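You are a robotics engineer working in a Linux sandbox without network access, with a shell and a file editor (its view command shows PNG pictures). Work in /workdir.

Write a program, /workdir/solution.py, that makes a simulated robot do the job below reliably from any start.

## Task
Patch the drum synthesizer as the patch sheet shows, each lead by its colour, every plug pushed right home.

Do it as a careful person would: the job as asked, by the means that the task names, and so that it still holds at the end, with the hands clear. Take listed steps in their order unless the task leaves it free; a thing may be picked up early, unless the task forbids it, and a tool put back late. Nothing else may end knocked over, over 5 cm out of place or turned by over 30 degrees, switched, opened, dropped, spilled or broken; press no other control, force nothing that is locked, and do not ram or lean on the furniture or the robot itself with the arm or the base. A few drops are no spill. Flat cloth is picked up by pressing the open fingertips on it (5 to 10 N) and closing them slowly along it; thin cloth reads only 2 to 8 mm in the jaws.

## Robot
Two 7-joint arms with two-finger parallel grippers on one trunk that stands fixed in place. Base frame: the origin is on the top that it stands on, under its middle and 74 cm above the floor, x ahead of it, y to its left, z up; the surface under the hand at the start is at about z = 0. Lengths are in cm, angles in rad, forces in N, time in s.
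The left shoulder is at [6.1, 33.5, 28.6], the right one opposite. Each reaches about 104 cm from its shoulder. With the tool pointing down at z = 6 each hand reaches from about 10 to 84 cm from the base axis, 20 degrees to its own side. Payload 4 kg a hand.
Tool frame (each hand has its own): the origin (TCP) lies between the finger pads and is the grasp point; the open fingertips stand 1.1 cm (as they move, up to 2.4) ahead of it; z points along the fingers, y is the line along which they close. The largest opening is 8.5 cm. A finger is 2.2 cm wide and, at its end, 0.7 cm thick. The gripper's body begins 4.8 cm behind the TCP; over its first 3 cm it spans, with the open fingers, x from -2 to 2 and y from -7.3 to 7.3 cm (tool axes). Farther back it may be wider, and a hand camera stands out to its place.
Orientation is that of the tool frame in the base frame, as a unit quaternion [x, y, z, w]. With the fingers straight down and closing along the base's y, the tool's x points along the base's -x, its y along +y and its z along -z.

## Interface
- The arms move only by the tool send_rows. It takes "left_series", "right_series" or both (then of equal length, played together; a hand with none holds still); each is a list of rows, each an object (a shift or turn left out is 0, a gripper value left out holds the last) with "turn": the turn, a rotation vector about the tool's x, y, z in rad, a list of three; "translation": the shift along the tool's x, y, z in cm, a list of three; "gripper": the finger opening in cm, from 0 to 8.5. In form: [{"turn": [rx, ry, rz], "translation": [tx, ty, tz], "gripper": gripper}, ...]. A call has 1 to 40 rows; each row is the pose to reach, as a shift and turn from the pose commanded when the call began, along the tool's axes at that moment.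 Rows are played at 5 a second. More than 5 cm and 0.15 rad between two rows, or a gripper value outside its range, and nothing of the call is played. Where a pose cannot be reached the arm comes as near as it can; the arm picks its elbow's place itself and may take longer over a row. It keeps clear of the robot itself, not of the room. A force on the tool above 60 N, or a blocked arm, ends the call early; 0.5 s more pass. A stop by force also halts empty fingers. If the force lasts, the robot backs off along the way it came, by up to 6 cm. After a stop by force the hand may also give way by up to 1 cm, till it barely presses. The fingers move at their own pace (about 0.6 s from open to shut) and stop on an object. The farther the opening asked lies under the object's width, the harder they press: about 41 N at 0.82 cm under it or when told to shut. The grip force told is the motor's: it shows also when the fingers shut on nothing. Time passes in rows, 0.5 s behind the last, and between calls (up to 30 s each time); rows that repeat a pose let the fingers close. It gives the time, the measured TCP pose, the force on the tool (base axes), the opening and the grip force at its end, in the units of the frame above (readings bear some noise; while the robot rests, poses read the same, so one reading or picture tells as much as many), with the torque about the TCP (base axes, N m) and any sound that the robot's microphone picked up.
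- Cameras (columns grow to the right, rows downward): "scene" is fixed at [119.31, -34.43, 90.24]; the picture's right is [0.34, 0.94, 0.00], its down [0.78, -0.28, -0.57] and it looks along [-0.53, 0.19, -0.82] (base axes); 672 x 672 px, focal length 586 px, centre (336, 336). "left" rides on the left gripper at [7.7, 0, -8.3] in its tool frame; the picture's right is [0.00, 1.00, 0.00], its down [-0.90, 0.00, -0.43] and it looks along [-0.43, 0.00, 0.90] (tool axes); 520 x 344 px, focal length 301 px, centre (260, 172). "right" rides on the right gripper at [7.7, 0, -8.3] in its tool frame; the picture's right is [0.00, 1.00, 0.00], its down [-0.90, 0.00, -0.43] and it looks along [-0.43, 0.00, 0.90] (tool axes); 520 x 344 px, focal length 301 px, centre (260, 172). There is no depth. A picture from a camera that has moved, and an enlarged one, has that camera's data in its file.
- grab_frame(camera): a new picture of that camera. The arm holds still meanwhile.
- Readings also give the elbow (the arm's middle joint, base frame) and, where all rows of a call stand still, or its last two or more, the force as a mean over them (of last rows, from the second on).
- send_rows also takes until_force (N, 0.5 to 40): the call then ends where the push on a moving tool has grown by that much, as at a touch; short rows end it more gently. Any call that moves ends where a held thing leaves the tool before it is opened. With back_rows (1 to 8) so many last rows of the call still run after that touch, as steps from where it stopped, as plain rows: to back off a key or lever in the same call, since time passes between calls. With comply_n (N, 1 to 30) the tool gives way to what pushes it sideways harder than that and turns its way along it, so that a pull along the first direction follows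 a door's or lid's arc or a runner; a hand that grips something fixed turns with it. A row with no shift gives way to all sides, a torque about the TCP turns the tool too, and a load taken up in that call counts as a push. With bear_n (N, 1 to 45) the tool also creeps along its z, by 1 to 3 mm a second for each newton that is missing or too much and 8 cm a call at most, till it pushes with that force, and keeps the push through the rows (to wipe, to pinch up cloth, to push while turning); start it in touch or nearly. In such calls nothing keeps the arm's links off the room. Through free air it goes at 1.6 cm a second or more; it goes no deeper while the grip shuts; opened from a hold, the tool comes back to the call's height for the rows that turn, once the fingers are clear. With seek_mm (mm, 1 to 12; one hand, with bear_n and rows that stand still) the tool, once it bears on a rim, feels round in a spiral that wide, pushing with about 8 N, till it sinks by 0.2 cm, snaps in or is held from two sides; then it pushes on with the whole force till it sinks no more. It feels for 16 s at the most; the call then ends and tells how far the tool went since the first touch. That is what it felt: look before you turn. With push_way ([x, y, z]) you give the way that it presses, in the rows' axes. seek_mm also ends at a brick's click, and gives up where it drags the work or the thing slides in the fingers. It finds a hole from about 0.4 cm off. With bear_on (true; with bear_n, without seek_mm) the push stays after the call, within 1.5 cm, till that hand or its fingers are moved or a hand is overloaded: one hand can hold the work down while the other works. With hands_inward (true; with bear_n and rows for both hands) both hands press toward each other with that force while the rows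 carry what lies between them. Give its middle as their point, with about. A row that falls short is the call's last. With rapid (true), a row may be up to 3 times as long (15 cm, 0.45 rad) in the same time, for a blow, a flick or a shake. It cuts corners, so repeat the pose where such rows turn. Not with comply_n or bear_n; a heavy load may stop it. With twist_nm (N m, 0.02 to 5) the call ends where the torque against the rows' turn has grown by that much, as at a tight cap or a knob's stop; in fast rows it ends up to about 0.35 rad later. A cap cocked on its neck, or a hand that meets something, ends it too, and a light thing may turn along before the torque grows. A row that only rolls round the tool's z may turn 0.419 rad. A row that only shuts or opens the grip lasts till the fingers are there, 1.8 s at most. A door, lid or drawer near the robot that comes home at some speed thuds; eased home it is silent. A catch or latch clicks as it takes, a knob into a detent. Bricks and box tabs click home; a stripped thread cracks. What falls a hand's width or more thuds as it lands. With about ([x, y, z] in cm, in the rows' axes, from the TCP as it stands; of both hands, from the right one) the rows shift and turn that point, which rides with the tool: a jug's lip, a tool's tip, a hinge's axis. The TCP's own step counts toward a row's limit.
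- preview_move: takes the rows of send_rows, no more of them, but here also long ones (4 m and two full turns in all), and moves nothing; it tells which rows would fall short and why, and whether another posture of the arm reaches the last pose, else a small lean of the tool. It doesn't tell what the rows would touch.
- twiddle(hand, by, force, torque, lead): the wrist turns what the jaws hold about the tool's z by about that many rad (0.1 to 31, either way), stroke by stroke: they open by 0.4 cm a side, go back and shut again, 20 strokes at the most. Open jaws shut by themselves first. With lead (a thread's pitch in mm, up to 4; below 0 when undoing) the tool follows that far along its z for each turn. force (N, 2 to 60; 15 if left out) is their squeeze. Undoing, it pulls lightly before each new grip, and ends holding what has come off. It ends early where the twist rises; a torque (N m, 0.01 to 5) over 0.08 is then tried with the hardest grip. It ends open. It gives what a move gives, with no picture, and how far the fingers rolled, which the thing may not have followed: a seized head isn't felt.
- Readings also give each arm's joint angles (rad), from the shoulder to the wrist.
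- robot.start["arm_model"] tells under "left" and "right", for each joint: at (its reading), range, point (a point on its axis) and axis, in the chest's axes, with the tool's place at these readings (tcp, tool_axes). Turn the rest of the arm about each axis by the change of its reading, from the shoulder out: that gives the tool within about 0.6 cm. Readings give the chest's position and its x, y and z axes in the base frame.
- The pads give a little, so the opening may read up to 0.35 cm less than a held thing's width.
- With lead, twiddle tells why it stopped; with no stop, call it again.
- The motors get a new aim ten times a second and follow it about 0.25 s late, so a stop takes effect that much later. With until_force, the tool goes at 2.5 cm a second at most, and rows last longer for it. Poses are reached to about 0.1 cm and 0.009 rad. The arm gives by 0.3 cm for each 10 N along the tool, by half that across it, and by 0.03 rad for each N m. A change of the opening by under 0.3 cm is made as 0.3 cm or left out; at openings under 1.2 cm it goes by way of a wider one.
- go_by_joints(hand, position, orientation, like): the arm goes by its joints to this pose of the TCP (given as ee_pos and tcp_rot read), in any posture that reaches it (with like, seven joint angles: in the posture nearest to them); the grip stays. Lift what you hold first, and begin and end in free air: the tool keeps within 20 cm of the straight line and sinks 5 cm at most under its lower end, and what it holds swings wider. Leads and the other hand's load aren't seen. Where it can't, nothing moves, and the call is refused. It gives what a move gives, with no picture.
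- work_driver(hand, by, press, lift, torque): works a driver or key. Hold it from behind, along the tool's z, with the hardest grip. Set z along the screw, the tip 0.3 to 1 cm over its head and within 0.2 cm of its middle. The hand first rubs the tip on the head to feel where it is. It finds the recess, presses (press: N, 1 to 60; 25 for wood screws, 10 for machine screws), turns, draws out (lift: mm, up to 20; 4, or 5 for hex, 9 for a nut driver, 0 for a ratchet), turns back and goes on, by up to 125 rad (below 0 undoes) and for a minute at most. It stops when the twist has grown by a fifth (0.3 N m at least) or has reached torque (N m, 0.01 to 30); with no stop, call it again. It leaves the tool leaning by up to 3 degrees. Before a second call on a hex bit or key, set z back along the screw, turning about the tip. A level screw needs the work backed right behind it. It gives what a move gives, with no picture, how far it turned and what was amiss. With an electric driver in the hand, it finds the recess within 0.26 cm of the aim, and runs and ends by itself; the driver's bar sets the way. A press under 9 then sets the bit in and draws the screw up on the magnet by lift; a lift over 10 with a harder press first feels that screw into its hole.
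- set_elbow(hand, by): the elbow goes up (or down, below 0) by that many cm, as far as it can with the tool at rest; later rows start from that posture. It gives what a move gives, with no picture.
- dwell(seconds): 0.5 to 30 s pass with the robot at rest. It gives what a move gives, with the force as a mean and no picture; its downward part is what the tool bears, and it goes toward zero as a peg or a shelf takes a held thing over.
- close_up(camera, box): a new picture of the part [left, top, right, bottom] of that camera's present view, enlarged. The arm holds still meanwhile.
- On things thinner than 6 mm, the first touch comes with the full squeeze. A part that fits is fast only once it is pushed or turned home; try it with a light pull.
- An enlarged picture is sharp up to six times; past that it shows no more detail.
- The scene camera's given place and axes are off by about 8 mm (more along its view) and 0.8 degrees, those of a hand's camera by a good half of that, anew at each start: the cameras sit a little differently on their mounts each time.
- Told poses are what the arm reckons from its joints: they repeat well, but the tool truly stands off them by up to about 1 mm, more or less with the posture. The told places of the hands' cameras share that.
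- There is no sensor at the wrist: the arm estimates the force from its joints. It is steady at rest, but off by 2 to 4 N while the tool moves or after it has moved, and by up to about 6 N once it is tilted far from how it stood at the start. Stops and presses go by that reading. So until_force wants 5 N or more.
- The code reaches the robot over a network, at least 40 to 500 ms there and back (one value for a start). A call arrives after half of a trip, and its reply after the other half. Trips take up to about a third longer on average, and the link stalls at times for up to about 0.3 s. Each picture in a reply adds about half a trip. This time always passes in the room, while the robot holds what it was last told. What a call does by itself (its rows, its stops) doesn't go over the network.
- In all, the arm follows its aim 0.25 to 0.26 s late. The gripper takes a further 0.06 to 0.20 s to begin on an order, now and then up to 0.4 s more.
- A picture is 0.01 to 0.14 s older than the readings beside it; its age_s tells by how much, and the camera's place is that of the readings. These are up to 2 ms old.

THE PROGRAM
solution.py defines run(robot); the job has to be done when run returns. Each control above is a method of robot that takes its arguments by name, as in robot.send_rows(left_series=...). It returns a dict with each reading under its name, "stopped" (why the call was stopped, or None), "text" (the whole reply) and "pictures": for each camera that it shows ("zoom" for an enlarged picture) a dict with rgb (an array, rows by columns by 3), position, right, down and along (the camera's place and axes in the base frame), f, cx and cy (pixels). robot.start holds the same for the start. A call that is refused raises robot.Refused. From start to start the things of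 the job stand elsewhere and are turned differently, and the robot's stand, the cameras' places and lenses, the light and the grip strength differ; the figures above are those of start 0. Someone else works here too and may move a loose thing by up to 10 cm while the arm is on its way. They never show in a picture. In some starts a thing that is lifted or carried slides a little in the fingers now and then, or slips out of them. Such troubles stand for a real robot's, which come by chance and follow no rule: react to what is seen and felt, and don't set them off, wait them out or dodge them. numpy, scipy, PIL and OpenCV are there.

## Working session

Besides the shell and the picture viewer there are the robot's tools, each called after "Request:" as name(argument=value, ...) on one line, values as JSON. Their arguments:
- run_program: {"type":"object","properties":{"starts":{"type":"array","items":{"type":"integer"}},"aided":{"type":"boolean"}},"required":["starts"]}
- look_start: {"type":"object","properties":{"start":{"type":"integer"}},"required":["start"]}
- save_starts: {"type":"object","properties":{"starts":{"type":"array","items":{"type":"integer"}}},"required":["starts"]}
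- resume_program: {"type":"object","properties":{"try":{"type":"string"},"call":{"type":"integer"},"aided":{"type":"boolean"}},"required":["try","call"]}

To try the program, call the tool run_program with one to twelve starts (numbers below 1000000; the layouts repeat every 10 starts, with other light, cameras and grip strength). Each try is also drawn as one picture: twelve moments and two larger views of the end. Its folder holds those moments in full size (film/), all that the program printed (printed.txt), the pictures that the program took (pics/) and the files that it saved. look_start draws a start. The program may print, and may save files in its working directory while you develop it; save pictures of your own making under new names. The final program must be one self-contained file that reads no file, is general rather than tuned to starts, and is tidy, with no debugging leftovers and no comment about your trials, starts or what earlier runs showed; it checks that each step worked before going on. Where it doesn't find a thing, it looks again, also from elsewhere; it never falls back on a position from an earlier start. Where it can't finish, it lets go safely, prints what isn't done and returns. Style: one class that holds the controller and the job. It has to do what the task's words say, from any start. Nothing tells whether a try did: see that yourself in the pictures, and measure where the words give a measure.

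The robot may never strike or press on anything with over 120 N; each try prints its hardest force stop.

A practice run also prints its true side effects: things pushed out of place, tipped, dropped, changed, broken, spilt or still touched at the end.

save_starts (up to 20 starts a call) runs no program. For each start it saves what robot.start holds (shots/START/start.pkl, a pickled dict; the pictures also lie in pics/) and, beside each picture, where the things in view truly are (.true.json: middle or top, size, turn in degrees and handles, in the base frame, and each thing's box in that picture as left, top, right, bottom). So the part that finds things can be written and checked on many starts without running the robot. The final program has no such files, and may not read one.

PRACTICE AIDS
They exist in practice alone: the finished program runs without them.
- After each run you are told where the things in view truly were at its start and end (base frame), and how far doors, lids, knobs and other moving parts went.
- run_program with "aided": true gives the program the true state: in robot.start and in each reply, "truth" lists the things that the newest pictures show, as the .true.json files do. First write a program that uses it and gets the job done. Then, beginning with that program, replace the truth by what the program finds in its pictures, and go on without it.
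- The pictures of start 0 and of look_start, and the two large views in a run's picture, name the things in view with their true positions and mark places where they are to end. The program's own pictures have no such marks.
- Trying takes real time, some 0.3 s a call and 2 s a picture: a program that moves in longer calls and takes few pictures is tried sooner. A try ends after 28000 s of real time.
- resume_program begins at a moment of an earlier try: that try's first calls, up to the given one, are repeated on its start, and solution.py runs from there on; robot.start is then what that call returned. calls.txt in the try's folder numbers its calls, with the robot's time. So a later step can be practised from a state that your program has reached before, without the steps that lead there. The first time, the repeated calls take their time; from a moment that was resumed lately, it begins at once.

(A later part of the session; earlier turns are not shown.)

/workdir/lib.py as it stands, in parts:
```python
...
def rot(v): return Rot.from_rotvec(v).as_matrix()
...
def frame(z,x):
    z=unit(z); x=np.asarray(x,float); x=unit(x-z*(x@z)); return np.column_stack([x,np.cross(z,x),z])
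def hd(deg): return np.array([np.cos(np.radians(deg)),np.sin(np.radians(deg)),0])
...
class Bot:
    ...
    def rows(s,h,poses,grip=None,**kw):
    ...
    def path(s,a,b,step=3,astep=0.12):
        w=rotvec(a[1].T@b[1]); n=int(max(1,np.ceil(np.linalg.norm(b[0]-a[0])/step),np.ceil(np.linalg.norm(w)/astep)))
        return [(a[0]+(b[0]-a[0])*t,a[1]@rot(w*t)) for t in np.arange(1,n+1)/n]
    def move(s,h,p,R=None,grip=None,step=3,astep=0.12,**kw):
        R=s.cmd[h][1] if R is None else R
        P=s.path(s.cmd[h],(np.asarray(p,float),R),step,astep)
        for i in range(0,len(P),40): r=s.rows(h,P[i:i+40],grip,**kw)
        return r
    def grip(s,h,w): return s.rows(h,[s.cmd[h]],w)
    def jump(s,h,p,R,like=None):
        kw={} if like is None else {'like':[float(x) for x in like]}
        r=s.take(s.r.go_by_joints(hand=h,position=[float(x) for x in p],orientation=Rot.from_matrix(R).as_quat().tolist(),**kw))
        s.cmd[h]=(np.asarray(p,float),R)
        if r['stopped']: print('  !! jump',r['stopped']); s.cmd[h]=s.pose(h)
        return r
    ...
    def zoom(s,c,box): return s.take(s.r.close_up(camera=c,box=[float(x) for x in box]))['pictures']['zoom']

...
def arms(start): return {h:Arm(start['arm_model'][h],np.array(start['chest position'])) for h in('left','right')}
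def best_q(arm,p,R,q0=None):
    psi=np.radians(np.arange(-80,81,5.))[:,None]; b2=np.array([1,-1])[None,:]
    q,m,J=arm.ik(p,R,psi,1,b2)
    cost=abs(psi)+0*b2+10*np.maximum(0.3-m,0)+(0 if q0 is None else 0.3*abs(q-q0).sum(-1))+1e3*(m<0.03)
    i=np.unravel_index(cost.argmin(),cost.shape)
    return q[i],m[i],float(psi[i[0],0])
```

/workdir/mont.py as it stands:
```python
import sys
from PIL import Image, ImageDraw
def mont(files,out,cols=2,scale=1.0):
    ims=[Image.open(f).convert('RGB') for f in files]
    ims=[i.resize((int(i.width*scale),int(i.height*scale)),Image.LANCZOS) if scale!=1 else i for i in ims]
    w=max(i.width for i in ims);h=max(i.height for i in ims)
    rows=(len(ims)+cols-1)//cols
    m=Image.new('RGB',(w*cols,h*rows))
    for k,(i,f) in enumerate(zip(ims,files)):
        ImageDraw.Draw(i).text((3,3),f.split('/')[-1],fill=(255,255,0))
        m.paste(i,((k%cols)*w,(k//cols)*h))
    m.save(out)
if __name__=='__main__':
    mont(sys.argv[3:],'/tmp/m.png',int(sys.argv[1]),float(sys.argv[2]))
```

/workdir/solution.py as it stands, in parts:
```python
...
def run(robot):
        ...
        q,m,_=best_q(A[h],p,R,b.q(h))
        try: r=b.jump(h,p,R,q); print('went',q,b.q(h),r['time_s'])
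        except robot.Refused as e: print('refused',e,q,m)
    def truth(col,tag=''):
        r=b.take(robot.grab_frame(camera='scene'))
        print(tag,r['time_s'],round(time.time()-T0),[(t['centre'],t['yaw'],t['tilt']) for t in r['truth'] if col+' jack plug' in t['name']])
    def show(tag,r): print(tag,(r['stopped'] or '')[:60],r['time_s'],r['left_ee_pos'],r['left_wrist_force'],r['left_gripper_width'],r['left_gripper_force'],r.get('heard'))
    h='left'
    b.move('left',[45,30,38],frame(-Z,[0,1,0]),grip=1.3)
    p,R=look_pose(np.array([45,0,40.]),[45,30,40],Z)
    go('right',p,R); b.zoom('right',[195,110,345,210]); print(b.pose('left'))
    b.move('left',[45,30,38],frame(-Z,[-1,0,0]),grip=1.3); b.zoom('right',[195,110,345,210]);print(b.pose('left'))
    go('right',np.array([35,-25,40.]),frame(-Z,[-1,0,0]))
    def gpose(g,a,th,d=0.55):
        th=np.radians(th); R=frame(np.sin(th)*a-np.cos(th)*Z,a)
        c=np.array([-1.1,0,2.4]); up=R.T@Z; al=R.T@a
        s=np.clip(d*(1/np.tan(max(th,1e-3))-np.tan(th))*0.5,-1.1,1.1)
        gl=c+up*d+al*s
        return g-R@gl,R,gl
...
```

```bash
cd /workdir; cat runs/007_start1/printed.txt | cut -c1-250; python3 mont.py 3 1 $(ls runs/007_start1/pics/*.png | tail -n +4 | grep -v scene)
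```

```text
went [ 0.385  0.314  0.     1.645  1.883 -1.074  1.791] [ 0.344  0.318 -0.052  1.639  1.899 -1.065  1.784] 11.7
(array([45.02, 30.03, 38.01]), array([[ 0.   ,  1.   ,  0.   ],
       [ 1.   ,  0.   , -0.003],
       [-0.003,  0.   , -1.   ]]))
(array([45.04, 29.94, 38.03]), array([[-1.   ,  0.002,  0.002],
       [ 0.002,  1.   ,  0.002],
       [-0.002,  0.002, -1.   ]]))
went [ 1.652  0.455  2.056  1.62   2.737 -1.732  0.381] [ 1.646  0.459  2.058  1.62   2.73  -1.737  0.391] 23.1
went [ 0.45   0.237  0.68   2.207 -0.216  0.761 -1.197] [ 0.445  0.237  0.677  2.204 -0.22   0.764 -1.192] 29.4
shut  36.0 [35.89, 36.39, 3.66] [-0.5, -0.1, -1.1] 1.32 33.4 None
Traceback (most recent call last):
  File "solution.py", line 27, in run
    p,R,gl=gpose(g,a,0); go(h,p+[0,0,12],R); b.grip(h,2.8); b.move(h,p+Z); b.move(h,p,step=0.3); show('shut',b.grip(h,0.0)); truth('yellow','held')
                                                                                                                             ~~~~~^^^^^^^^^^^^^^^^^
  File "solution.py", line 12, in truth
    print(tag,r['time_s'],round(time.time()-T0),[(t['centre'],t['yaw'],t['tilt']) for t in r['truth'] if col+' jack plug' in t['name']])
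              ~^^^^^^^^^^
KeyError: 'time_s'
```

View /tmp/m.png

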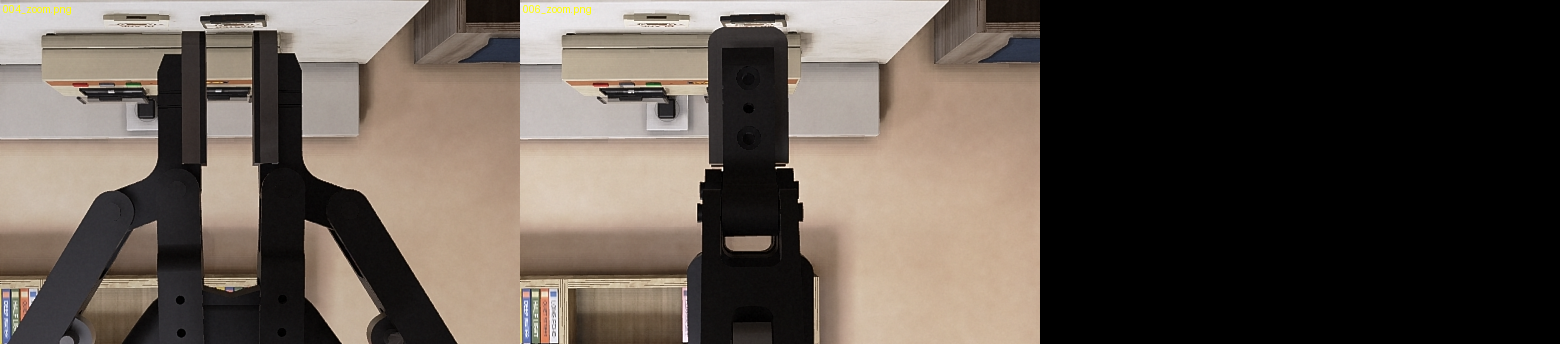

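```bash
cd /workdir && sed -i "s/print(tag,r\['time_s'\],round/print(tag,b.last['time_s'],round/; s/r=b.take(robot.grab_frame(camera='scene'))/r=b.take(robot.grab_frame(camera='scene'))/" solution.py && python3 - <<'E'
s=open('/workdir/solution.py').read()
i=s.index("    b.move('left',[45,30,38],frame(-Z,[0,1,0])"); j=s.index("    def gpose")
open('/workdir/solution.py','w').write(s[:i]+"    b.move('right',[35,-25,40.])\n"+s[j:])
E
```

```text
(no output)
```

Request:
run_program(starts=[1], aided=true)

```text
start 1: the program ran to its end; ended at 94 s after 53 calls; force stops 0; side effects: none; picture: runs/008_start1/film.png
truly, at the start (base frame, cm): red jack lead middle [84.6, 5.4, 0.4]; red jack plug middle [86.9, 20.2, 0.7], turned 179.0 degrees; red jack plug middle [82.7, 20.2, 0.7], turned 179.0 degrees; blue jack lead middle [17.9, 23.2, 1.4]; blue jack plug middle [20.1, 38.0, 1.8], turned 180.0 degrees; blue jack plug middle [15.9, 38.0, 1.8], turned 180.0 degrees; yellow jack lead middle [37.9, 23.0, 1.4]; yellow jack plug middle [40.1, 37.9, 1.8], turned 180.0 degrees; yellow jack plug middle [35.9, 37.9, 1.8], turned 180.0 degrees; white jack lead middle [96.4, -5.0, 0.3]; white jack plug middle [100.9, 9.3, 0.7], turned 171.0 degrees; white jack plug middle [96.8, 10.0, 0.7], turned 171.0 degrees; orange jack lead middle [89.7, 13.9, 0.3]; orange jack plug middle [98.7, 24.9, 0.7], turned 153.0 degrees; orange jack plug middle [96.0, 28.3, 0.7], turned 149.0 degrees; green jack lead middle [27.9, 23.1, 1.4]
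truly, at the end (base frame, cm): red jack lead middle [84.6, 5.4, 0.4]; red jack plug middle [86.9, 20.2, 0.7], turned 179.0 degrees; red jack plug middle [82.7, 20.2, 0.7], turned 179.0 degrees; blue jack lead middle [17.9, 23.2, 1.4]; blue jack plug middle [20.1, 38.0, 1.8], turned 180.0 degrees; blue jack plug middle [15.9, 38.1, 1.8], turned 180.0 degrees; yellow jack lead middle [50.3, 27.8, 5.3]; yellow jack plug middle [54.7, 42.4, 1.8], turned -66.0 degrees; yellow jack plug middle [65.8, 25.7, 7.4], turned 164.0 degrees; white jack lead middle [96.4, -5.0, 0.3]; white jack plug middle [100.9, 9.3, 0.7], turned 171.0 degrees; white jack plug middle [96.8, 10.0, 0.7], turned 171.0 degrees; orange jack lead middle [89.7, 13.9, 0.3]; orange jack plug middle [98.7, 24.9, 0.7], turned 153.0 degrees; orange jack plug middle [96.0, 28.3, 0.7], turned 149.0 degrees; green jack lead middle [27.9, 23.1, 1.4]
truly, parts that move: drum synthesizer tempo knob turns from 0 (shut) to 270 (open) degrees: 100 at the start, 100 to 100 on the way, 100 at the end; drum synthesizer tune knob turns from 0 (shut) to 270 (open) degrees: 160 at the start, 160 to 160 on the way, 160 at the end; drum synthesizer volume knob turns from 0 (shut) to 270 (open) degrees: 130 at the start, 130 to 130 on the way, 130 at the end; drum synthesizer decay knob turns from 0 (shut) to 270 (open) degrees: 70 at the start, 70 to 70 on the way, 70 at the end
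t_wrist_force: [2.1, 1.4, -0.7]; left_ft_torque: [-0.15, 0.22, -0.16]; left_gripper_width: 1.32; left_gripper_force: 33.4; left_joint angles: [0.501, 0.049, 0.684, 1.049, -0.033, 2.056, -1.407]; left_elbow: [8.
hang 20.9 42 [([40.5, 38.7, 6.7], 12.0, 16), ([35.9, 37.9, 52.3], -180.0, 90)]
 20.9 45 [([32.6, 21.2, 7.0], -2.0, 11), ([35.9, 37.9, 52.3], -180.0, 90)]
 20.9 48 [([38.8, 33.3, 5.7], 9.0, 8), ([35.9, 37.9, 52.3], -180.0, 90)]
 20.9 51 [([36.3, 31.1, 5.6], 5.0, 4), ([35.9, 37.9, 52.3], -180.0, 90)]
carried 29.3 71 [([66.4, 40.9, 7.0], -85.0, 5), ([69.3, 42.0, 57.8], 90.0, 134)]
 29.3 74 [([62.9, 42.2, 7.0], -87.0, 1), ([69.3, 42.0, 57.8], 90.0, 134)]
 29.3 76 [([66.0, 40.8, 7.0], -85.0, 4), ([69.3, 42.0, 57.8], 90.0, 133)]
 29.3 79 [([63.0, 42.2, 7.0], -87.0, 1), ([69.3, 42.0, 57.8], 90.0, 133)]
lay 36.3 96 [([58.5, 42.7, 1.9], -82.0, 81), ([57.5, 42.0, 37.1], 90.0, 113)]
lay 42.6 119 [([58.3, 44.4, 1.8], 94.0, 90), ([45.6, 42.1, 5.2], 90.0, 94)]
down stopped in row 13 (left hand): the force on the tool changed 48.8 [48.23, 41.98, 3.59] [1.5, 1.2, -0.2] 1.32 33.7 None
down 50.0 140 [([58.3, 44.3, 1.8], 94.0, 90), ([49.4, 42.0, 1.9], 90.0, 94)]
caged 53.2 147 [([58.3, 44.4, 1.8], 90.0, 90), ([49.6, 41.8, 1.8], 80.0, 89)]
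  !! left None off [0.481 0.09  0.437] time_s: 58.0; left_ee_pos: [47.27, 42.09, 3.79]; left_tcp_rot: [0.943, 0.0, 0.333, 0.0]; left_wrist_force: [-1.2, 2.5, 0.7]; left_ft_torque: [-0.33, 0.04, -0.07]; left_gripper_width: 1.72; left_gripper_force: 0.2; left_joint angles: [-1.072, 1.131, -1.011, 2.529, -0.525, -0.963, 1.213]; left_elbow: [23.41, 
pitched 58.0 165 [([58.3, 44.3, 1.8], 90.0, 90), ([50.3, 41.2, 1.8], 66.0, 90)]
shut  61.4 [47.26, 42.08, 3.86] [-0.3, 2.7, 3.0] 1.4 31.3 None
regrip 61.4 175 [([58.3, 44.3, 1.8], 90.0, 90), ([50.6, 41.8, 1.8], 82.0, 90)]
lifted 63.6 183 [([58.3, 44.1, 1.8], 90.0, 90), ([50.2, 41.7, 9.3], 83.0, 90)]
[-0.846  0.857 -1.388  1.812 -1.955 -0.812 -0.6  ]
hover 75.7 230 [([55.7, 42.0, 1.8], -70.0, 90), ([66.4, 24.1, 10.2], -147.0, 25)]
push stopped in row 4 (left hand): the force on the tool changed  78.8 [66.02, 23.93, 14.01] [-1.8, 1.7, 0.0] 1.36 29.7 None
touch 78.8 239 [([55.7, 42.0, 1.8], -70.0, 90), ([66.5, 24.1, 10.1], -148.0, 28)]
bear  82.6 [66.12, 23.95, 9.99] [1.0, -0.3, 3.0] 1.32 29.8 None
[ 0.476  0.002 -3.221] [0.79, 1.04, 4.53]
home 82.6 255 [([54.9, 41.9, 1.8], -70.0, 89), ([65.4, 24.3, 7.5], -117.0, 83)]
end 91.3 271 [([54.7, 42.4, 1.8], -66.0, 90), ([65.8, 25.7, 7.4], 164.0, 90)]
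```

```bash
cd /workdir; python3 mont.py 3 1 $(ls runs/008_start1/pics/*.png | tail -n +4 | grep -v scene)
```

```text
(no output)
```

View /tmp/m.png

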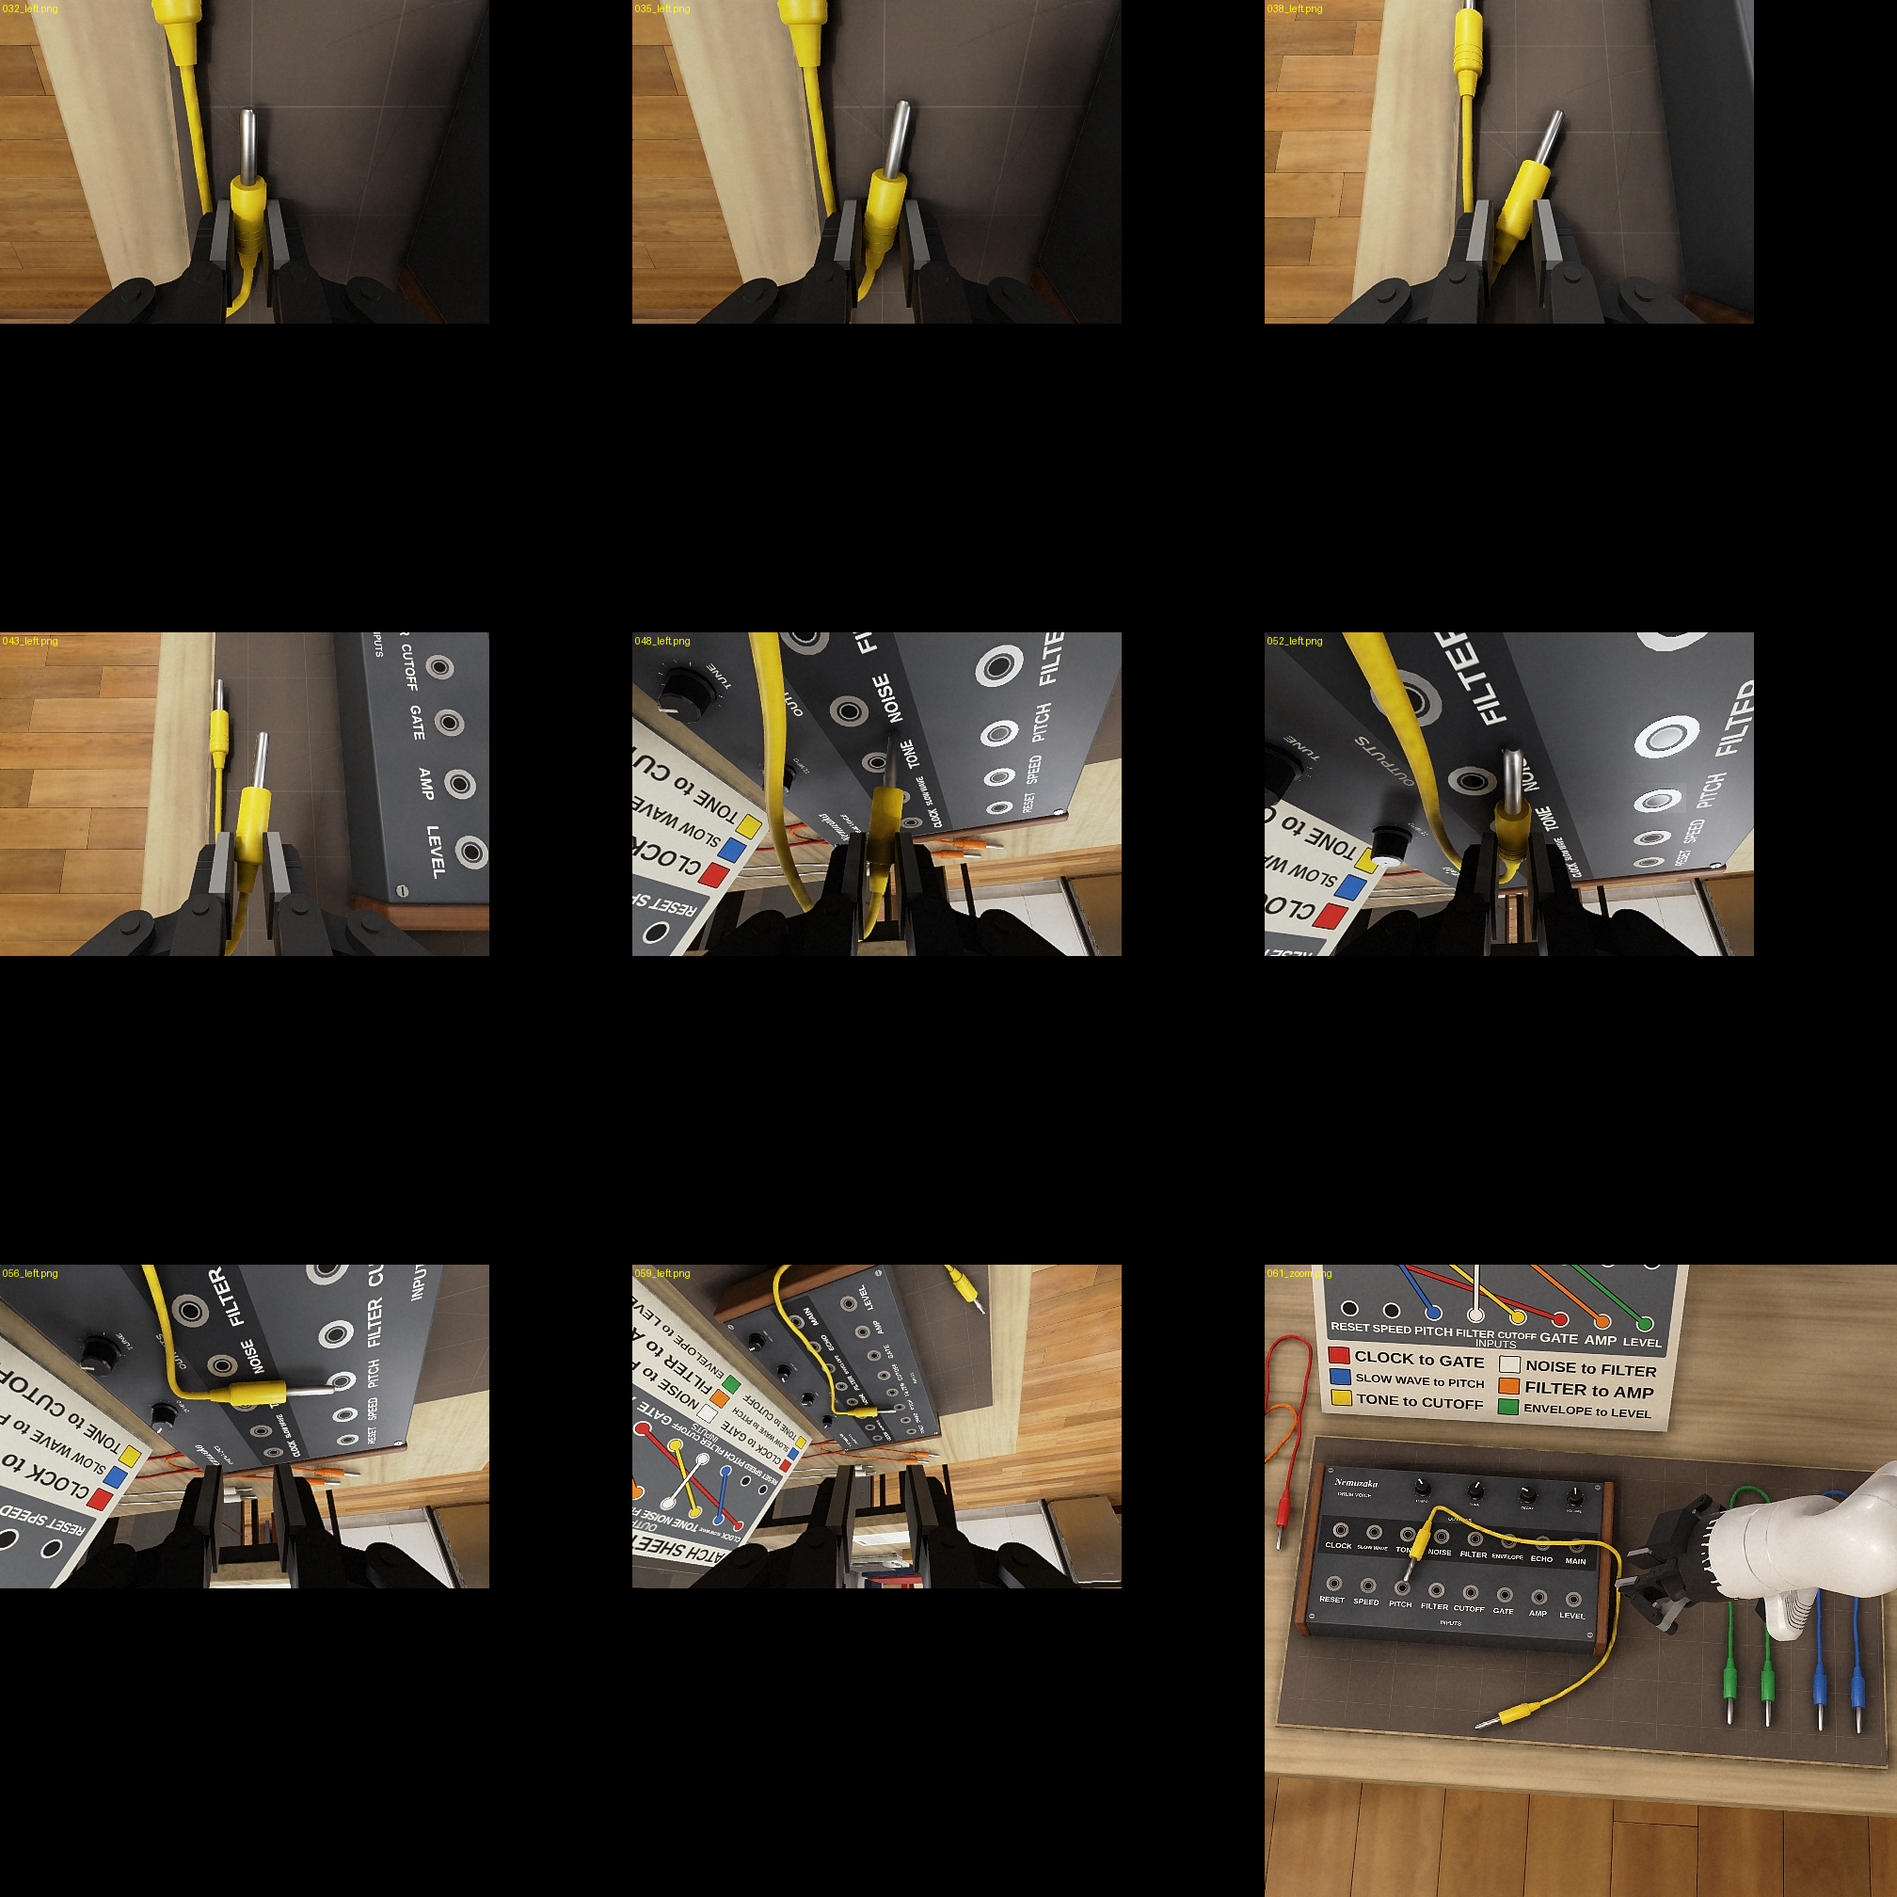

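```bash
cd /workdir
cat > solution.py <<'E'
import sys,time; sys.path.insert(0,'/workdir')
from lib import *
def run(robot):
    T0=time.time()
    b=Bot(robot); A=arms(robot.start); h='left'
    def go(h,p,R):
        q,m,_=best_q(A[h],p,R,b.q(h))
        try: r=b.jump(h,p,R,q); print('went',q,b.q(h),r['time_s'])
        except robot.Refused as e: print('refused',e,q,m)
    def show(tag,r): print(tag,(r['stopped'] or '')[22:70],r['time_s'],round(time.time()-T0),r['left_ee_pos'],r['left_wrist_force'],r.get('left_mean force'),r['left_gripper_width'],r.get('heard'),r.get('the left tool went since the first touch'),[(t['centre'],t['yaw'],t['tilt']) for t in r['truth'] if 'yellow jack plug' in t['name'] and t['centre'][2]>3])
    def gpose(g,a,th,d=0.55):
        th=np.radians(th); R=frame(np.sin(th)*a-np.cos(th)*Z,a)
        c=np.array([-1.1,0,2.4]); up=R.T@Z; al=R.T@a
        s=np.clip(d*(1/np.tan(max(th,1e-3))-np.tan(th))*0.5,-1.1,1.1)
        gl=c+up*d+al*s
        return g-R@gl,R,gl
    a=hd(90); g=np.array([35.9,37.9,1.75])-1.2*a
    p,R,gl=gpose(g,a,58); b.move('right',[35,-25,40.]); go(h,p+[0,0,8],R); b.grip(h,2.8); b.move(h,p+Z)
    show('touch',b.move(h,p-0.5*Z,step=0.2,until_force=5)); print(p); b.move(h,p); show('shut',b.grip(h,0.0))
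    show('up',b.move(h,p+6*Z)); b.zoom(h,[160,120,360,344])
    be=np.radians(32); hh=hd(-10); R2=frame(np.sin(be)*hh-np.cos(be)*Z,-hh)
    J=np.array([67.1,23.4,6.7]); p2=J+Z*5.0-R2@gl; way=(R2.T@-Z).tolist()
    b.move(h,p+16*Z,step=5); show('carry',b.move(h,p2+[0,0,4],R2,step=3,astep=0.12)); b.zoom(h,[160,120,360,344])
    for off in ([0,0,0],[0.2,0,0],[0,0.35,0],[-0.55,0,0]):
        print('--',off); b.move(h,p2+off+0.5*Z,R2)
        show('push',b.move(h,p2+off-3.4*Z,R2,step=0.5,until_force=6))
        show('seek',b.rows(h,[b.cmd[h]]*2,bear_n=25,seek_mm=6,push_way=way)); print(b.cmd[h][0]-p2)
        show('tug',b.move(h,b.cmd[h][0]+0.6*Z,step=0.1,until_force=4))
        show('pull',b.move(h,b.cmd[h][0]+4*Z,step=1))
    b.move(h,p2+[1.5,2.5,1],R2); show('panel',b.move(h,p2+[1.5,2.5,-1],step=0.2,until_force=5)); b.zoom(h,[160,120,360,344])
    R3=rot(R2[:,1]*0.26)@R2; g=b.cmd[h][0]+R2@gl+Z; b.move(h,g-R3@gl,R3); show('tilted',b.last)
    show('tilted press 5',b.move(h,b.cmd[h][0]-2.5*Z,step=0.2,until_force=5))
    show('tilted press 10',b.move(h,b.cmd[h][0]-1.5*Z,step=0.2,until_force=10))
E
```

```text
(no output)
```

Request:
run_program(starts=[1,11], aided=true)

```text
start 1: the program ran to its end; ended at 106 s after 38 calls; force stops 0; side effects: ps synth is still touched; ps yellow b is still touched; picture: runs/009_start1/film.png
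truly, at the start (base frame, cm): red jack lead middle [84.6, 5.4, 0.4]; red jack plug middle [86.9, 20.2, 0.7], turned 179.0 degrees; red jack plug middle [82.7, 20.2, 0.7], turned 179.0 degrees; blue jack lead middle [17.9, 23.2, 1.4]; blue jack plug middle [20.1, 38.0, 1.8], turned 180.0 degrees; blue jack plug middle [15.9, 38.0, 1.8], turned 180.0 degrees; yellow jack lead middle [37.9, 23.0, 1.4]; yellow jack plug middle [40.1, 37.9, 1.8], turned 180.0 degrees; yellow jack plug middle [35.9, 37.9, 1.8], turned 180.0 degrees; white jack lead middle [96.4, -5.0, 0.3]; white jack plug middle [100.9, 9.3, 0.7], turned 171.0 degrees; white jack plug middle [96.8, 10.0, 0.7], turned 171.0 degrees; orange jack lead middle [89.7, 13.9, 0.3]; orange jack plug middle [98.7, 24.9, 0.7], turned 153.0 degrees; orange jack plug middle [96.0, 28.3, 0.7], turned 149.0 degrees; green jack lead middle [27.9, 23.1, 1.4]
truly, at the end (base frame, cm): red jack lead middle [84.6, 5.4, 0.4]; red jack plug middle [86.9, 20.2, 0.7], turned 179.0 degrees; red jack plug middle [82.7, 20.2, 0.7], turned 179.0 degrees; blue jack lead middle [17.9, 23.2, 1.4]; blue jack plug middle [20.1, 38.0, 1.8], turned 180.0 degrees; blue jack plug middle [15.9, 38.0, 1.8], turned 180.0 degrees; yellow jack lead middle [57.3, 24.1, 8.0]; yellow jack plug middle [44.3, 37.8, 2.4], turned 123.0 degrees; yellow jack plug middle [68.0, 26.1, 7.6], turned -100.0 degrees; white jack lead middle [96.4, -5.0, 0.3]; white jack plug middle [100.9, 9.3, 0.7], turned 171.0 degrees; white jack plug middle [96.8, 10.0, 0.7], turned 171.0 degrees; orange jack lead middle [89.7, 13.9, 0.3]; orange jack plug middle [98.7, 24.9, 0.7], turned 153.0 degrees; orange jack plug middle [96.0, 28.3, 0.7], turned 149.0 degrees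; green jack lead middle [27.9, 23.1, 1.4]
]
tug  hand): the force on the tool changed by as much 34.4 64 [65.47, 23.61, 9.66] [-0.8, 0.5, -2.8] None 1.32 None None [([67.1, 23.4, 7.5], -100.0, 0)]
pull  36.4 70 [65.51, 23.6, 13.73] [-0.3, 1.5, -1.2] None 1.32 pop None [([67.2, 23.4, 11.5], -100.0, 1)]
-- [0.2, 0, 0]
push  hand): the force on the tool changed by as much 39.7 80 [65.6, 23.65, 11.68] [0.1, -0.4, -0.3] None 1.32 None None [([67.2, 23.4, 9.4], -100.0, 2)]
seek  hand): it sank and bears again, or is held from 47.9 107 [65.37, 23.65, 9.51] [-2.0, 1.0, -0.5] [-2.33, 0.24, 9.58] 1.32 snap [-0.27, 0.03, -2.15] [([67.1, 23.4, 7.5], -100.0, 0)]
[-0.1   -0.037 -3.374]
tug  hand): the force on the tool changed by as much 49.7 113 [65.37, 23.64, 9.52] [-1.5, 1.4, -1.2] None 1.32 None None [([67.1, 23.4, 7.5], -100.0, 0)]
pull  51.6 118 [65.43, 23.6, 13.59] [-2.1, 1.3, -0.1] None 1.32 pop None [([67.2, 23.4, 11.5], -100.0, 0)]
-- [0, 0.35, 0]
push  hand): the force on the tool changed by as much 54.7 127 [65.53, 24.03, 12.74] [-0.4, 0.9, 1.1] None 1.32 None None [([67.0, 23.9, 10.5], -100.0, 9)]
seek  72.3 183 [65.03, 23.68, 11.59] [2.3, -1.5, 7.8] [0.06, 0.43, 6.96] 1.32 None [-0.53, -0.33, -1.14] [([66.1, 23.6, 9.7], -101.0, 40)]
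[-0.44  -0.007 -1.294]
tug  74.6 188 [64.77, 24.0, 11.57] [0.0, 0.1, 2.3] None 1.32 None None [([65.8, 23.9, 9.7], -100.0, 41)]
pull  76.4 192 [64.72, 23.94, 15.57] [-0.2, -1.4, -0.1] None 1.32 None None [([65.8, 23.8, 13.6], -100.0, 41)]
-- [-0.55, 0, 0]
push  hand): the force on the tool changed by as much 79.7 202 [64.92, 23.63, 11.52] [0.2, 1.8, 0.2] None 1.32 None None [([66.0, 23.5, 9.6], -100.0, 41)]
seek  hand): it sank and bears again, or is held from 88.9 235 [65.02, 23.6, 9.36] [-0.3, 1.3, -0.2] [-0.01, 0.67, 9.44] 1.32 None [0.04, -0.05, -2.15] [([66.1, 23.5, 7.9], -99.0, 76)]
[-0.45  -0.087 -3.524]
tug  91.1 241 [65.0, 23.58, 9.91] [-1.4, 2.0, -0.6] None 1.32 None None [([66.1, 23.5, 8.4], -99.0, 76)]
pull  92.9 246 [65.01, 23.59, 13.98] [0.2, 3.0, -2.7] None 1.32 None None [([66.1, 23.5, 12.5], -99.0, 76)]
panel  97.3 258 [67.0, 26.23, 11.86] [-0.5, 0.5, 0.4] None 1.32 None None [([68.1, 26.1, 10.4], -100.0, 76)]
tilted  99.6 263 [67.32, 26.13, 13.26] [1.2, 0.3, 0.3] None 1.32 None None [([68.0, 26.1, 11.5], -100.0, 90)]
tilted press 5  103.1 273 [67.31, 26.15, 10.75] [0.1, 0.8, 1.5] None 1.32 None None [([68.0, 26.1, 9.0], -100.0, 90)]
tilted press 10  105.8 280 [67.37, 26.08, 9.35] [-0.5, -0.3, 3.1] None 1.32 None None [([68.0, 26.1, 7.6], -100.0, 90)]

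start 11: the program ran to its end; ended at 105 s after 38 calls; force stops 0; side effects: ps synth is still touched; ps yellow b is still touched; picture: runs/009_start11/film.png
truly, at the start (base frame, cm): red jack lead middle [84.6, 5.4, 0.4]; red jack plug middle [86.9, 20.2, 0.7], turned 179.0 degrees; red jack plug middle [82.7, 20.2, 0.7], turned 179.0 degrees; blue jack lead middle [17.9, 23.2, 1.4]; blue jack plug middle [15.9, 38.0, 1.8], turned 180.0 degrees; yellow jack lead middle [37.9, 23.0, 1.4]; yellow jack plug middle [40.1, 37.9, 1.8], turned 180.0 degrees; yellow jack plug middle [35.9, 37.9, 1.8], turned 180.0 degrees; white jack lead middle [96.4, -5.0, 0.3]; white jack plug middle [100.9, 9.3, 0.7], turned 171.0 degrees; white jack plug middle [96.8, 10.0, 0.7], turned 171.0 degrees; orange jack lead middle [89.7, 13.9, 0.3]; orange jack plug middle [98.7, 24.9, 0.7], turned 153.0 degrees; orange jack plug middle [96.0, 28.3, 0.7], turned 149.0 degrees; green jack lead middle [27.9, 23.1, 1.4]; green jack plug middle [30.1, 38.0, 1.8], turned 180.0 degrees
truly, at the end (base frame, cm): red jack lead middle [84.6, 5.4, 0.4]; red jack plug middle [86.9, 20.2, 0.7], turned 179.0 degrees; red jack plug middle [82.7, 20.2, 0.7], turned 179.0 degrees; blue jack lead middle [17.9, 23.2, 1.4]; blue jack plug middle [20.1, 38.0, 1.8], turned 180.0 degrees; blue jack plug middle [15.9, 38.0, 1.8], turned 180.0 degrees; yellow jack lead middle [57.1, 24.1, 8.2]; yellow jack plug middle [44.4, 37.8, 2.4], turned 95.0 degrees; yellow jack plug middle [67.9, 26.1, 7.7], turned -100.0 degrees; white jack lead middle [96.4, -5.0, 0.3]; white jack plug middle [100.9, 9.3, 0.7], turned 171.0 degrees; white jack plug middle [96.8, 10.0, 0.7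], turned 171.0 degrees; orange jack lead middle [89.7, 13.9, 0.3]; orange jack plug middle [98.7, 24.9, 0.7], turned 153.0 degrees; orange jack plug middle [96.0, 28.3, 0.7], turned 149.0 degrees; green jack lead middle [27.9, 23.1, 1.4]
e on the tool changed by as much 29.4 57 [65.41, 23.71, 9.68] [-1.1, -2.2, -0.6] None 1.33 None None [([67.1, 23.4, 7.5], -100.0, 0)]
pull  31.6 63 [65.3, 23.7, 13.53] [-0.4, -1.3, 1.5] None 1.33 pop None [([67.0, 23.4, 11.3], -100.0, 1)]
-- [0.2, 0, 0]
push  hand): the force on the tool changed by as much 34.3 72 [65.61, 23.65, 11.73] [0.1, -1.9, -0.8] None 1.33 None None [([67.2, 23.4, 9.4], -100.0, 2)]
seek  hand): it sank and bears again, or is held from 45.8 111 [65.31, 23.64, 9.58] [-1.9, -2.5, 2.4] [-0.97, -2.07, 10.61] 1.33 snap [-0.3, -0.01, -2.16] [([67.1, 23.4, 7.5], -100.0, 0)]
[-0.16  -0.047 -3.304]
tug  hand): the force on the tool changed by as much 47.3 116 [65.32, 23.64, 9.58] [-1.7, -2.3, 0.3] None 1.33 None None [([67.1, 23.4, 7.5], -100.0, 1)]
pull  48.8 121 [65.32, 23.61, 13.7] [-0.7, -2.1, -1.0] None 1.33 pop None [([67.2, 23.3, 11.6], -99.0, 1)]
-- [0, 0.35, 0]
push  hand): the force on the tool changed by as much 52.1 130 [65.55, 24.1, 12.79] [-1.6, -1.0, 0.9] None 1.33 None None [([67.1, 23.8, 10.5], -100.0, 7)]
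seek  69.4 186 [64.85, 24.06, 12.04] [1.6, -5.9, 8.6] [-0.48, -2.01, 7.64] 1.33 None [-0.61, -0.03, -0.73] [([66.1, 23.8, 10.0], -100.0, 31)]
[-0.62   0.373 -0.844]
tug  71.3 191 [64.59, 24.43, 12.05] [-0.4, -2.0, 0.9] None 1.33 None None [([65.8, 24.2, 10.0], -100.0, 32)]
pull  72.8 196 [64.6, 24.4, 16.04] [-1.6, -1.8, -1.1] None 1.33 None None [([65.8, 24.2, 14.0], -100.0, 32)]
-- [-0.55, 0, 0]
push  hand): the force on the tool changed by as much 75.4 205 [65.01, 23.64, 12.0] [-1.0, -1.0, 1.1] None 1.33 None None [([66.2, 23.5, 10.0], -100.0, 33)]
seek  hand): it sank and bears again, or is held from 90.7 267 [65.41, 23.05, 9.35] [-1.3, -1.8, 0.2] [-0.61, -1.87, 8.87] 1.33 None [0.38, -0.58, -2.66] [([66.4, 22.9, 7.9], -99.0, 73)]
[-0.06  -0.637 -3.534]
tug  92.6 275 [65.44, 23.03, 9.91] [-0.9, -1.3, -0.4] None 1.33 None None [([66.4, 22.9, 8.5], -99.0, 73)]
pull  94.3 280 [65.38, 23.03, 13.93] [-1.1, -1.3, -1.6] None 1.33 None None [([66.3, 22.9, 12.5], -99.0, 73)]
panel  98.0 291 [66.95, 26.19, 11.83] [-1.4, -1.2, 0.5] None 1.33 None None [([67.9, 26.0, 10.4], -100.0, 73)]
tilted  99.6 296 [67.23, 26.09, 13.25] [0.3, -0.6, -1.4] None 1.33 None None [([67.8, 26.0, 11.6], -100.0, 88)]
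tilted press 5  102.9 304 [67.31, 26.15, 10.71] [-0.2, -1.1, 0.8] None 1.33 None None [([67.9, 26.1, 9.1], -100.0, 88)]
tilted press 10  105.2 309 [67.32, 26.17, 9.33] [-0.2, -1.8, 1.8] None 1.33 None None [([67.9, 26.1, 7.7], -100.0, 88)]
```

```bash
cd /workdir; for d in runs/009* runs/010*; do cat $d/printed.txt | cut -c1-230; done; python3 mont.py 6 0.8 $(ls runs/009*/pics/*zoom.png runs/010*/pics/*zoom.png)
```

```text
went [ 0.926  0.815  0.363  2.095  0.632  1.022 -2.705] [ 0.946  0.82   0.393  2.094  0.614  1.011 -2.683] 6.7
touch  hand): the force on the tool changed by as much 12.9 10 [35.95, 35.5, 3.23] [-0.1, -0.5, 0.8] None 2.76 None None []
[35.9   35.516  3.405]
shut  15.4 13 [35.83, 35.57, 3.38] [-1.9, 0.8, -0.1] [-1.86, 0.77, -0.08] 1.32 None None []
up  16.7 16 [35.82, 35.57, 9.42] [-1.7, -0.3, -1.1] None 1.32 None None [([35.7, 37.9, 7.8], -180.0, 90)]
carry  23.4 31 [65.47, 23.63, 16.96] [-1.5, -0.3, -1.1] None 1.32 None None [([67.0, 23.4, 14.6], -100.0, 0)]
-- [0, 0, 0]
push  hand): the force on the tool changed by as much 27.9 44 [65.4, 23.64, 11.29] [1.0, 1.5, -3.3] None 1.32 None None [([67.0, 23.5, 9.0], -100.0, 1)]
seek  hand): it sank and bears again, or is held from 32.6 59 [65.47, 23.62, 9.65] [-0.6, 0.4, -1.9] [-3.28, 1.27, 9.73] 1.32 snap [0.03, -0.03, -1.41] [([67.1, 23.4, 7.5], -100.0, 0)]
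[-0.    -0.067 -3.234]
tug  hand): the force on the tool changed by as much 34.4 64 [65.47, 23.61, 9.66] [-0.8, 0.5, -2.8] None 1.32 None None [([67.1, 23.4, 7.5], -100.0, 0)]
pull  36.4 70 [65.51, 23.6, 13.73] [-0.3, 1.5, -1.2] None 1.32 pop None [([67.2, 23.4, 11.5], -100.0, 1)]
-- [0.2, 0, 0]
push  hand): the force on the tool changed by as much 39.7 80 [65.6, 23.65, 11.68] [0.1, -0.4, -0.3] None 1.32 None None [([67.2, 23.4, 9.4], -100.0, 2)]
seek  hand): it sank and bears again, or is held from 47.9 107 [65.37, 23.65, 9.51] [-2.0, 1.0, -0.5] [-2.33, 0.24, 9.58] 1.32 snap [-0.27, 0.03, -2.15] [([67.1, 23.4, 7.5], -100.0, 0)]
[-0.1   -0.037 -3.374]
tug  hand): the force on the tool changed by as much 49.7 113 [65.37, 23.64, 9.52] [-1.5, 1.4, -1.2] None 1.32 None None [([67.1, 23.4, 7.5], -100.0, 0)]
pull  51.6 118 [65.43, 23.6, 13.59] [-2.1, 1.3, -0.1] None 1.32 pop None [([67.2, 23.4, 11.5], -100.0, 0)]
-- [0, 0.35, 0]
push  hand): the force on the tool changed by as much 54.7 127 [65.53, 24.03, 12.74] [-0.4, 0.9, 1.1] None 1.32 None None [([67.0, 23.9, 10.5], -100.0, 9)]
seek  72.3 183 [65.03, 23.68, 11.59] [2.3, -1.5, 7.8] [0.06, 0.43, 6.96] 1.32 None [-0.53, -0.33, -1.14] [([66.1, 23.6, 9.7], -101.0, 40)]
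[-0.44  -0.007 -1.294]
tug  74.6 188 [64.77, 24.0, 11.57] [0.0, 0.1, 2.3] None 1.32 None None [([65.8, 23.9, 9.7], -100.0, 41)]
pull  76.4 192 [64.72, 23.94, 15.57] [-0.2, -1.4, -0.1] None 1.32 None None [([65.8, 23.8, 13.6], -100.0, 41)]
-- [-0.55, 0, 0]
push  hand): the force on the tool changed by as much 79.7 202 [64.92, 23.63, 11.52] [0.2, 1.8, 0.2] None 1.32 None None [([66.0, 23.5, 9.6], -100.0, 41)]
seek  hand): it sank and bears again, or is held from 88.9 235 [65.02, 23.6, 9.36] [-0.3, 1.3, -0.2] [-0.01, 0.67, 9.44] 1.32 None [0.04, -0.05, -2.15] [([66.1, 23.5, 7.9], -99.0, 76)]
[-0.45  -0.087 -3.524]
tug  91.1 241 [65.0, 23.58, 9.91] [-1.4, 2.0, -0.6] None 1.32 None None [([66.1, 23.5, 8.4], -99.0, 76)]
pull  92.9 246 [65.01, 23.59, 13.98] [0.2, 3.0, -2.7] None 1.32 None None [([66.1, 23.5, 12.5], -99.0, 76)]
panel  97.3 258 [67.0, 26.23, 11.86] [-0.5, 0.5, 0.4] None 1.32 None None [([68.1, 26.1, 10.4], -100.0, 76)]
tilted  99.6 263 [67.32, 26.13, 13.26] [1.2, 0.3, 0.3] None 1.32 None None [([68.0, 26.1, 11.5], -100.0, 90)]
tilted press 5  103.1 273 [67.31, 26.15, 10.75] [0.1, 0.8, 1.5] None 1.32 None None [([68.0, 26.1, 9.0], -100.0, 90)]
tilted press 10  105.8 280 [67.37, 26.08, 9.35] [-0.5, -0.3, 3.1] None 1.32 None None [([68.0, 26.1, 7.6], -100.0, 90)]
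went [ 0.926  0.815  0.364  2.094  0.632  1.023 -2.705] [ 0.946  0.819  0.389  2.098  0.62   1.009 -2.688] 5.8
touch  hand): the force on the tool changed by as much 11.0 9 [35.96, 35.51, 3.3] [-0.7, -0.4, 3.0] None 2.75 None None []
[35.9   35.516  3.405]
shut  13.4 11 [35.85, 35.6, 3.37] [-0.7, 0.1, 2.0] [-0.6, 0.02, 1.96] 1.33 None None []
up  14.5 14 [35.8, 35.52, 9.38] [0.0, 1.1, 0.3] None 1.33 None None [([35.8, 37.9, 7.8], 180.0, 90)]
carry  20.2 28 [65.46, 23.76, 16.89] [-1.1, -1.6, -1.3] None 1.33 None None [([67.1, 23.5, 14.6], -100.0, 1)]
-- [0, 0, 0]
push  hand): the force on the tool changed by as much 23.5 39 [65.45, 23.69, 11.42] [1.9, -1.6, -3.2] None 1.33 None None [([67.1, 23.4, 9.1], -100.0, 0)]
seek  hand): it sank and bears again, or is held from 27.9 52 [65.41, 23.72, 9.68] [-0.9, -2.5, -0.5] [-3.54, -1.27, 13.19] 1.33 snap [-0.05, 0.03, -1.61] [([67.1, 23.4, 7.5], -100.0, 0)]
[-0.06   0.033 -3.204]
tug  hand): the force on the tool changed by as much 29.4 57 [65.41, 23.71, 9.68] [-1.1, -2.2, -0.6] None 1.33 None None [([67.1, 23.4, 7.5], -100.0, 0)]
pull  31.6 63 [65.3, 23.7, 13.53] [-0.4, -1.3, 1.5] None 1.33 pop None [([67.0, 23.4, 11.3], -100.0, 1)]
-- [0.2, 0, 0]
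push  hand): the force on the tool changed by as much 34.3 72 [65.61, 23.65, 11.73] [0.1, -1.9, -0.8] None 1.33 None None [([67.2, 23.4, 9.4], -100.0, 2)]
seek  hand): it sank and bears again, or is held from 45.8 111 [65.31, 23.64, 9.58] [-1.9, -2.5, 2.4] [-0.97, -2.07, 10.61] 1.33 snap [-0.3, -0.01, -2.16] [([67.1, 23.4, 7.5], -100.0, 0)]
[-0.16  -0.047 -3.304]
tug  hand): the force on the tool changed by as much 47.3 116 [65.32, 23.64, 9.58] [-1.7, -2.3, 0.3] None 1.33 None None [([67.1, 23.4, 7.5], -100.0, 1)]
pull  48.8 121 [65.32, 23.61, 13.7] [-0.7, -2.1, -1.0] None 1.33 pop None [([67.2, 23.3, 11.6], -99.0, 1)]
-- [0, 0.35, 0]
push  hand): the force on the tool changed by as much 52.1 130 [65.55, 24.1, 12.79] [-1.6, -1.0, 0.9] None 1.33 None None [([67.1, 23.8, 10.5], -100.0, 7)]
seek  69.4 186 [64.85, 24.06, 12.04] [1.6, -5.9, 8.6] [-0.48, -2.01, 7.64] 1.33 None [-0.61, -0.03, -0.73] [([66.1, 23.8, 10.0], -100.0, 31)]
[-0.62   0.373 -0.844]
tug  71.3 191 [64.59, 24.43, 12.05] [-0.4, -2.0, 0.9] None 1.33 None None [([65.8, 24.2, 10.0], -100.0, 32)]
pull  72.8 196 [64.6, 24.4, 16.04] [-1.6, -1.8, -1.1] None 1.33 None None [([65.8, 24.2, 14.0], -100.0, 32)]
-- [-0.55, 0, 0]
push  hand): the force on the tool changed by as much 75.4 205 [65.01, 23.64, 12.0] [-1.0, -1.0, 1.1] None 1.33 None None [([66.2, 23.5, 10.0], -100.0, 33)]
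seek  hand): it sank and bears again, or is held from 90.7 267 [65.41, 23.05, 9.35] [-1.3, -1.8, 0.2] [-0.61, -1.87, 8.87] 1.33 None [0.38, -0.58, -2.66] [([66.4, 22.9, 7.9], -99.0, 73)]
[-0.06  -0.637 -3.534]
tug  92.6 275 [65.44, 23.03, 9.91] [-0.9, -1.3, -0.4] None 1.33 None None [([66.4, 22.9, 8.5], -99.0, 73)]
pull  94.3 280 [65.38, 23.03, 13.93] [-1.1, -1.3, -1.6] None 1.33 None None [([66.3, 22.9, 12.5], -99.0, 73)]
panel  98.0 291 [66.95, 26.19, 11.83] [-1.4, -1.2, 0.5] None 1.33 None None [([67.9, 26.0, 10.4], -100.0, 73)]
tilted  99.6 296 [67.23, 26.09, 13.25] [0.3, -0.6, -1.4] None 1.33 None None [([67.8, 26.0, 11.6], -100.0, 88)]
tilted press 5  102.9 304 [67.31, 26.15, 10.71] [-0.2, -1.1, 0.8] None 1.33 None None [([67.9, 26.1, 9.1], -100.0, 88)]
tilted press 10  105.2 309 [67.32, 26.17, 9.33] [-0.2, -1.8, 1.8] None 1.33 None None [([67.9, 26.1, 7.7], -100.0, 88)]cat: 'runs/010*/printed.txt': No such file or directory
ls: cannot access 'runs/010*/pics/*zoom.png': No such file or directory
```

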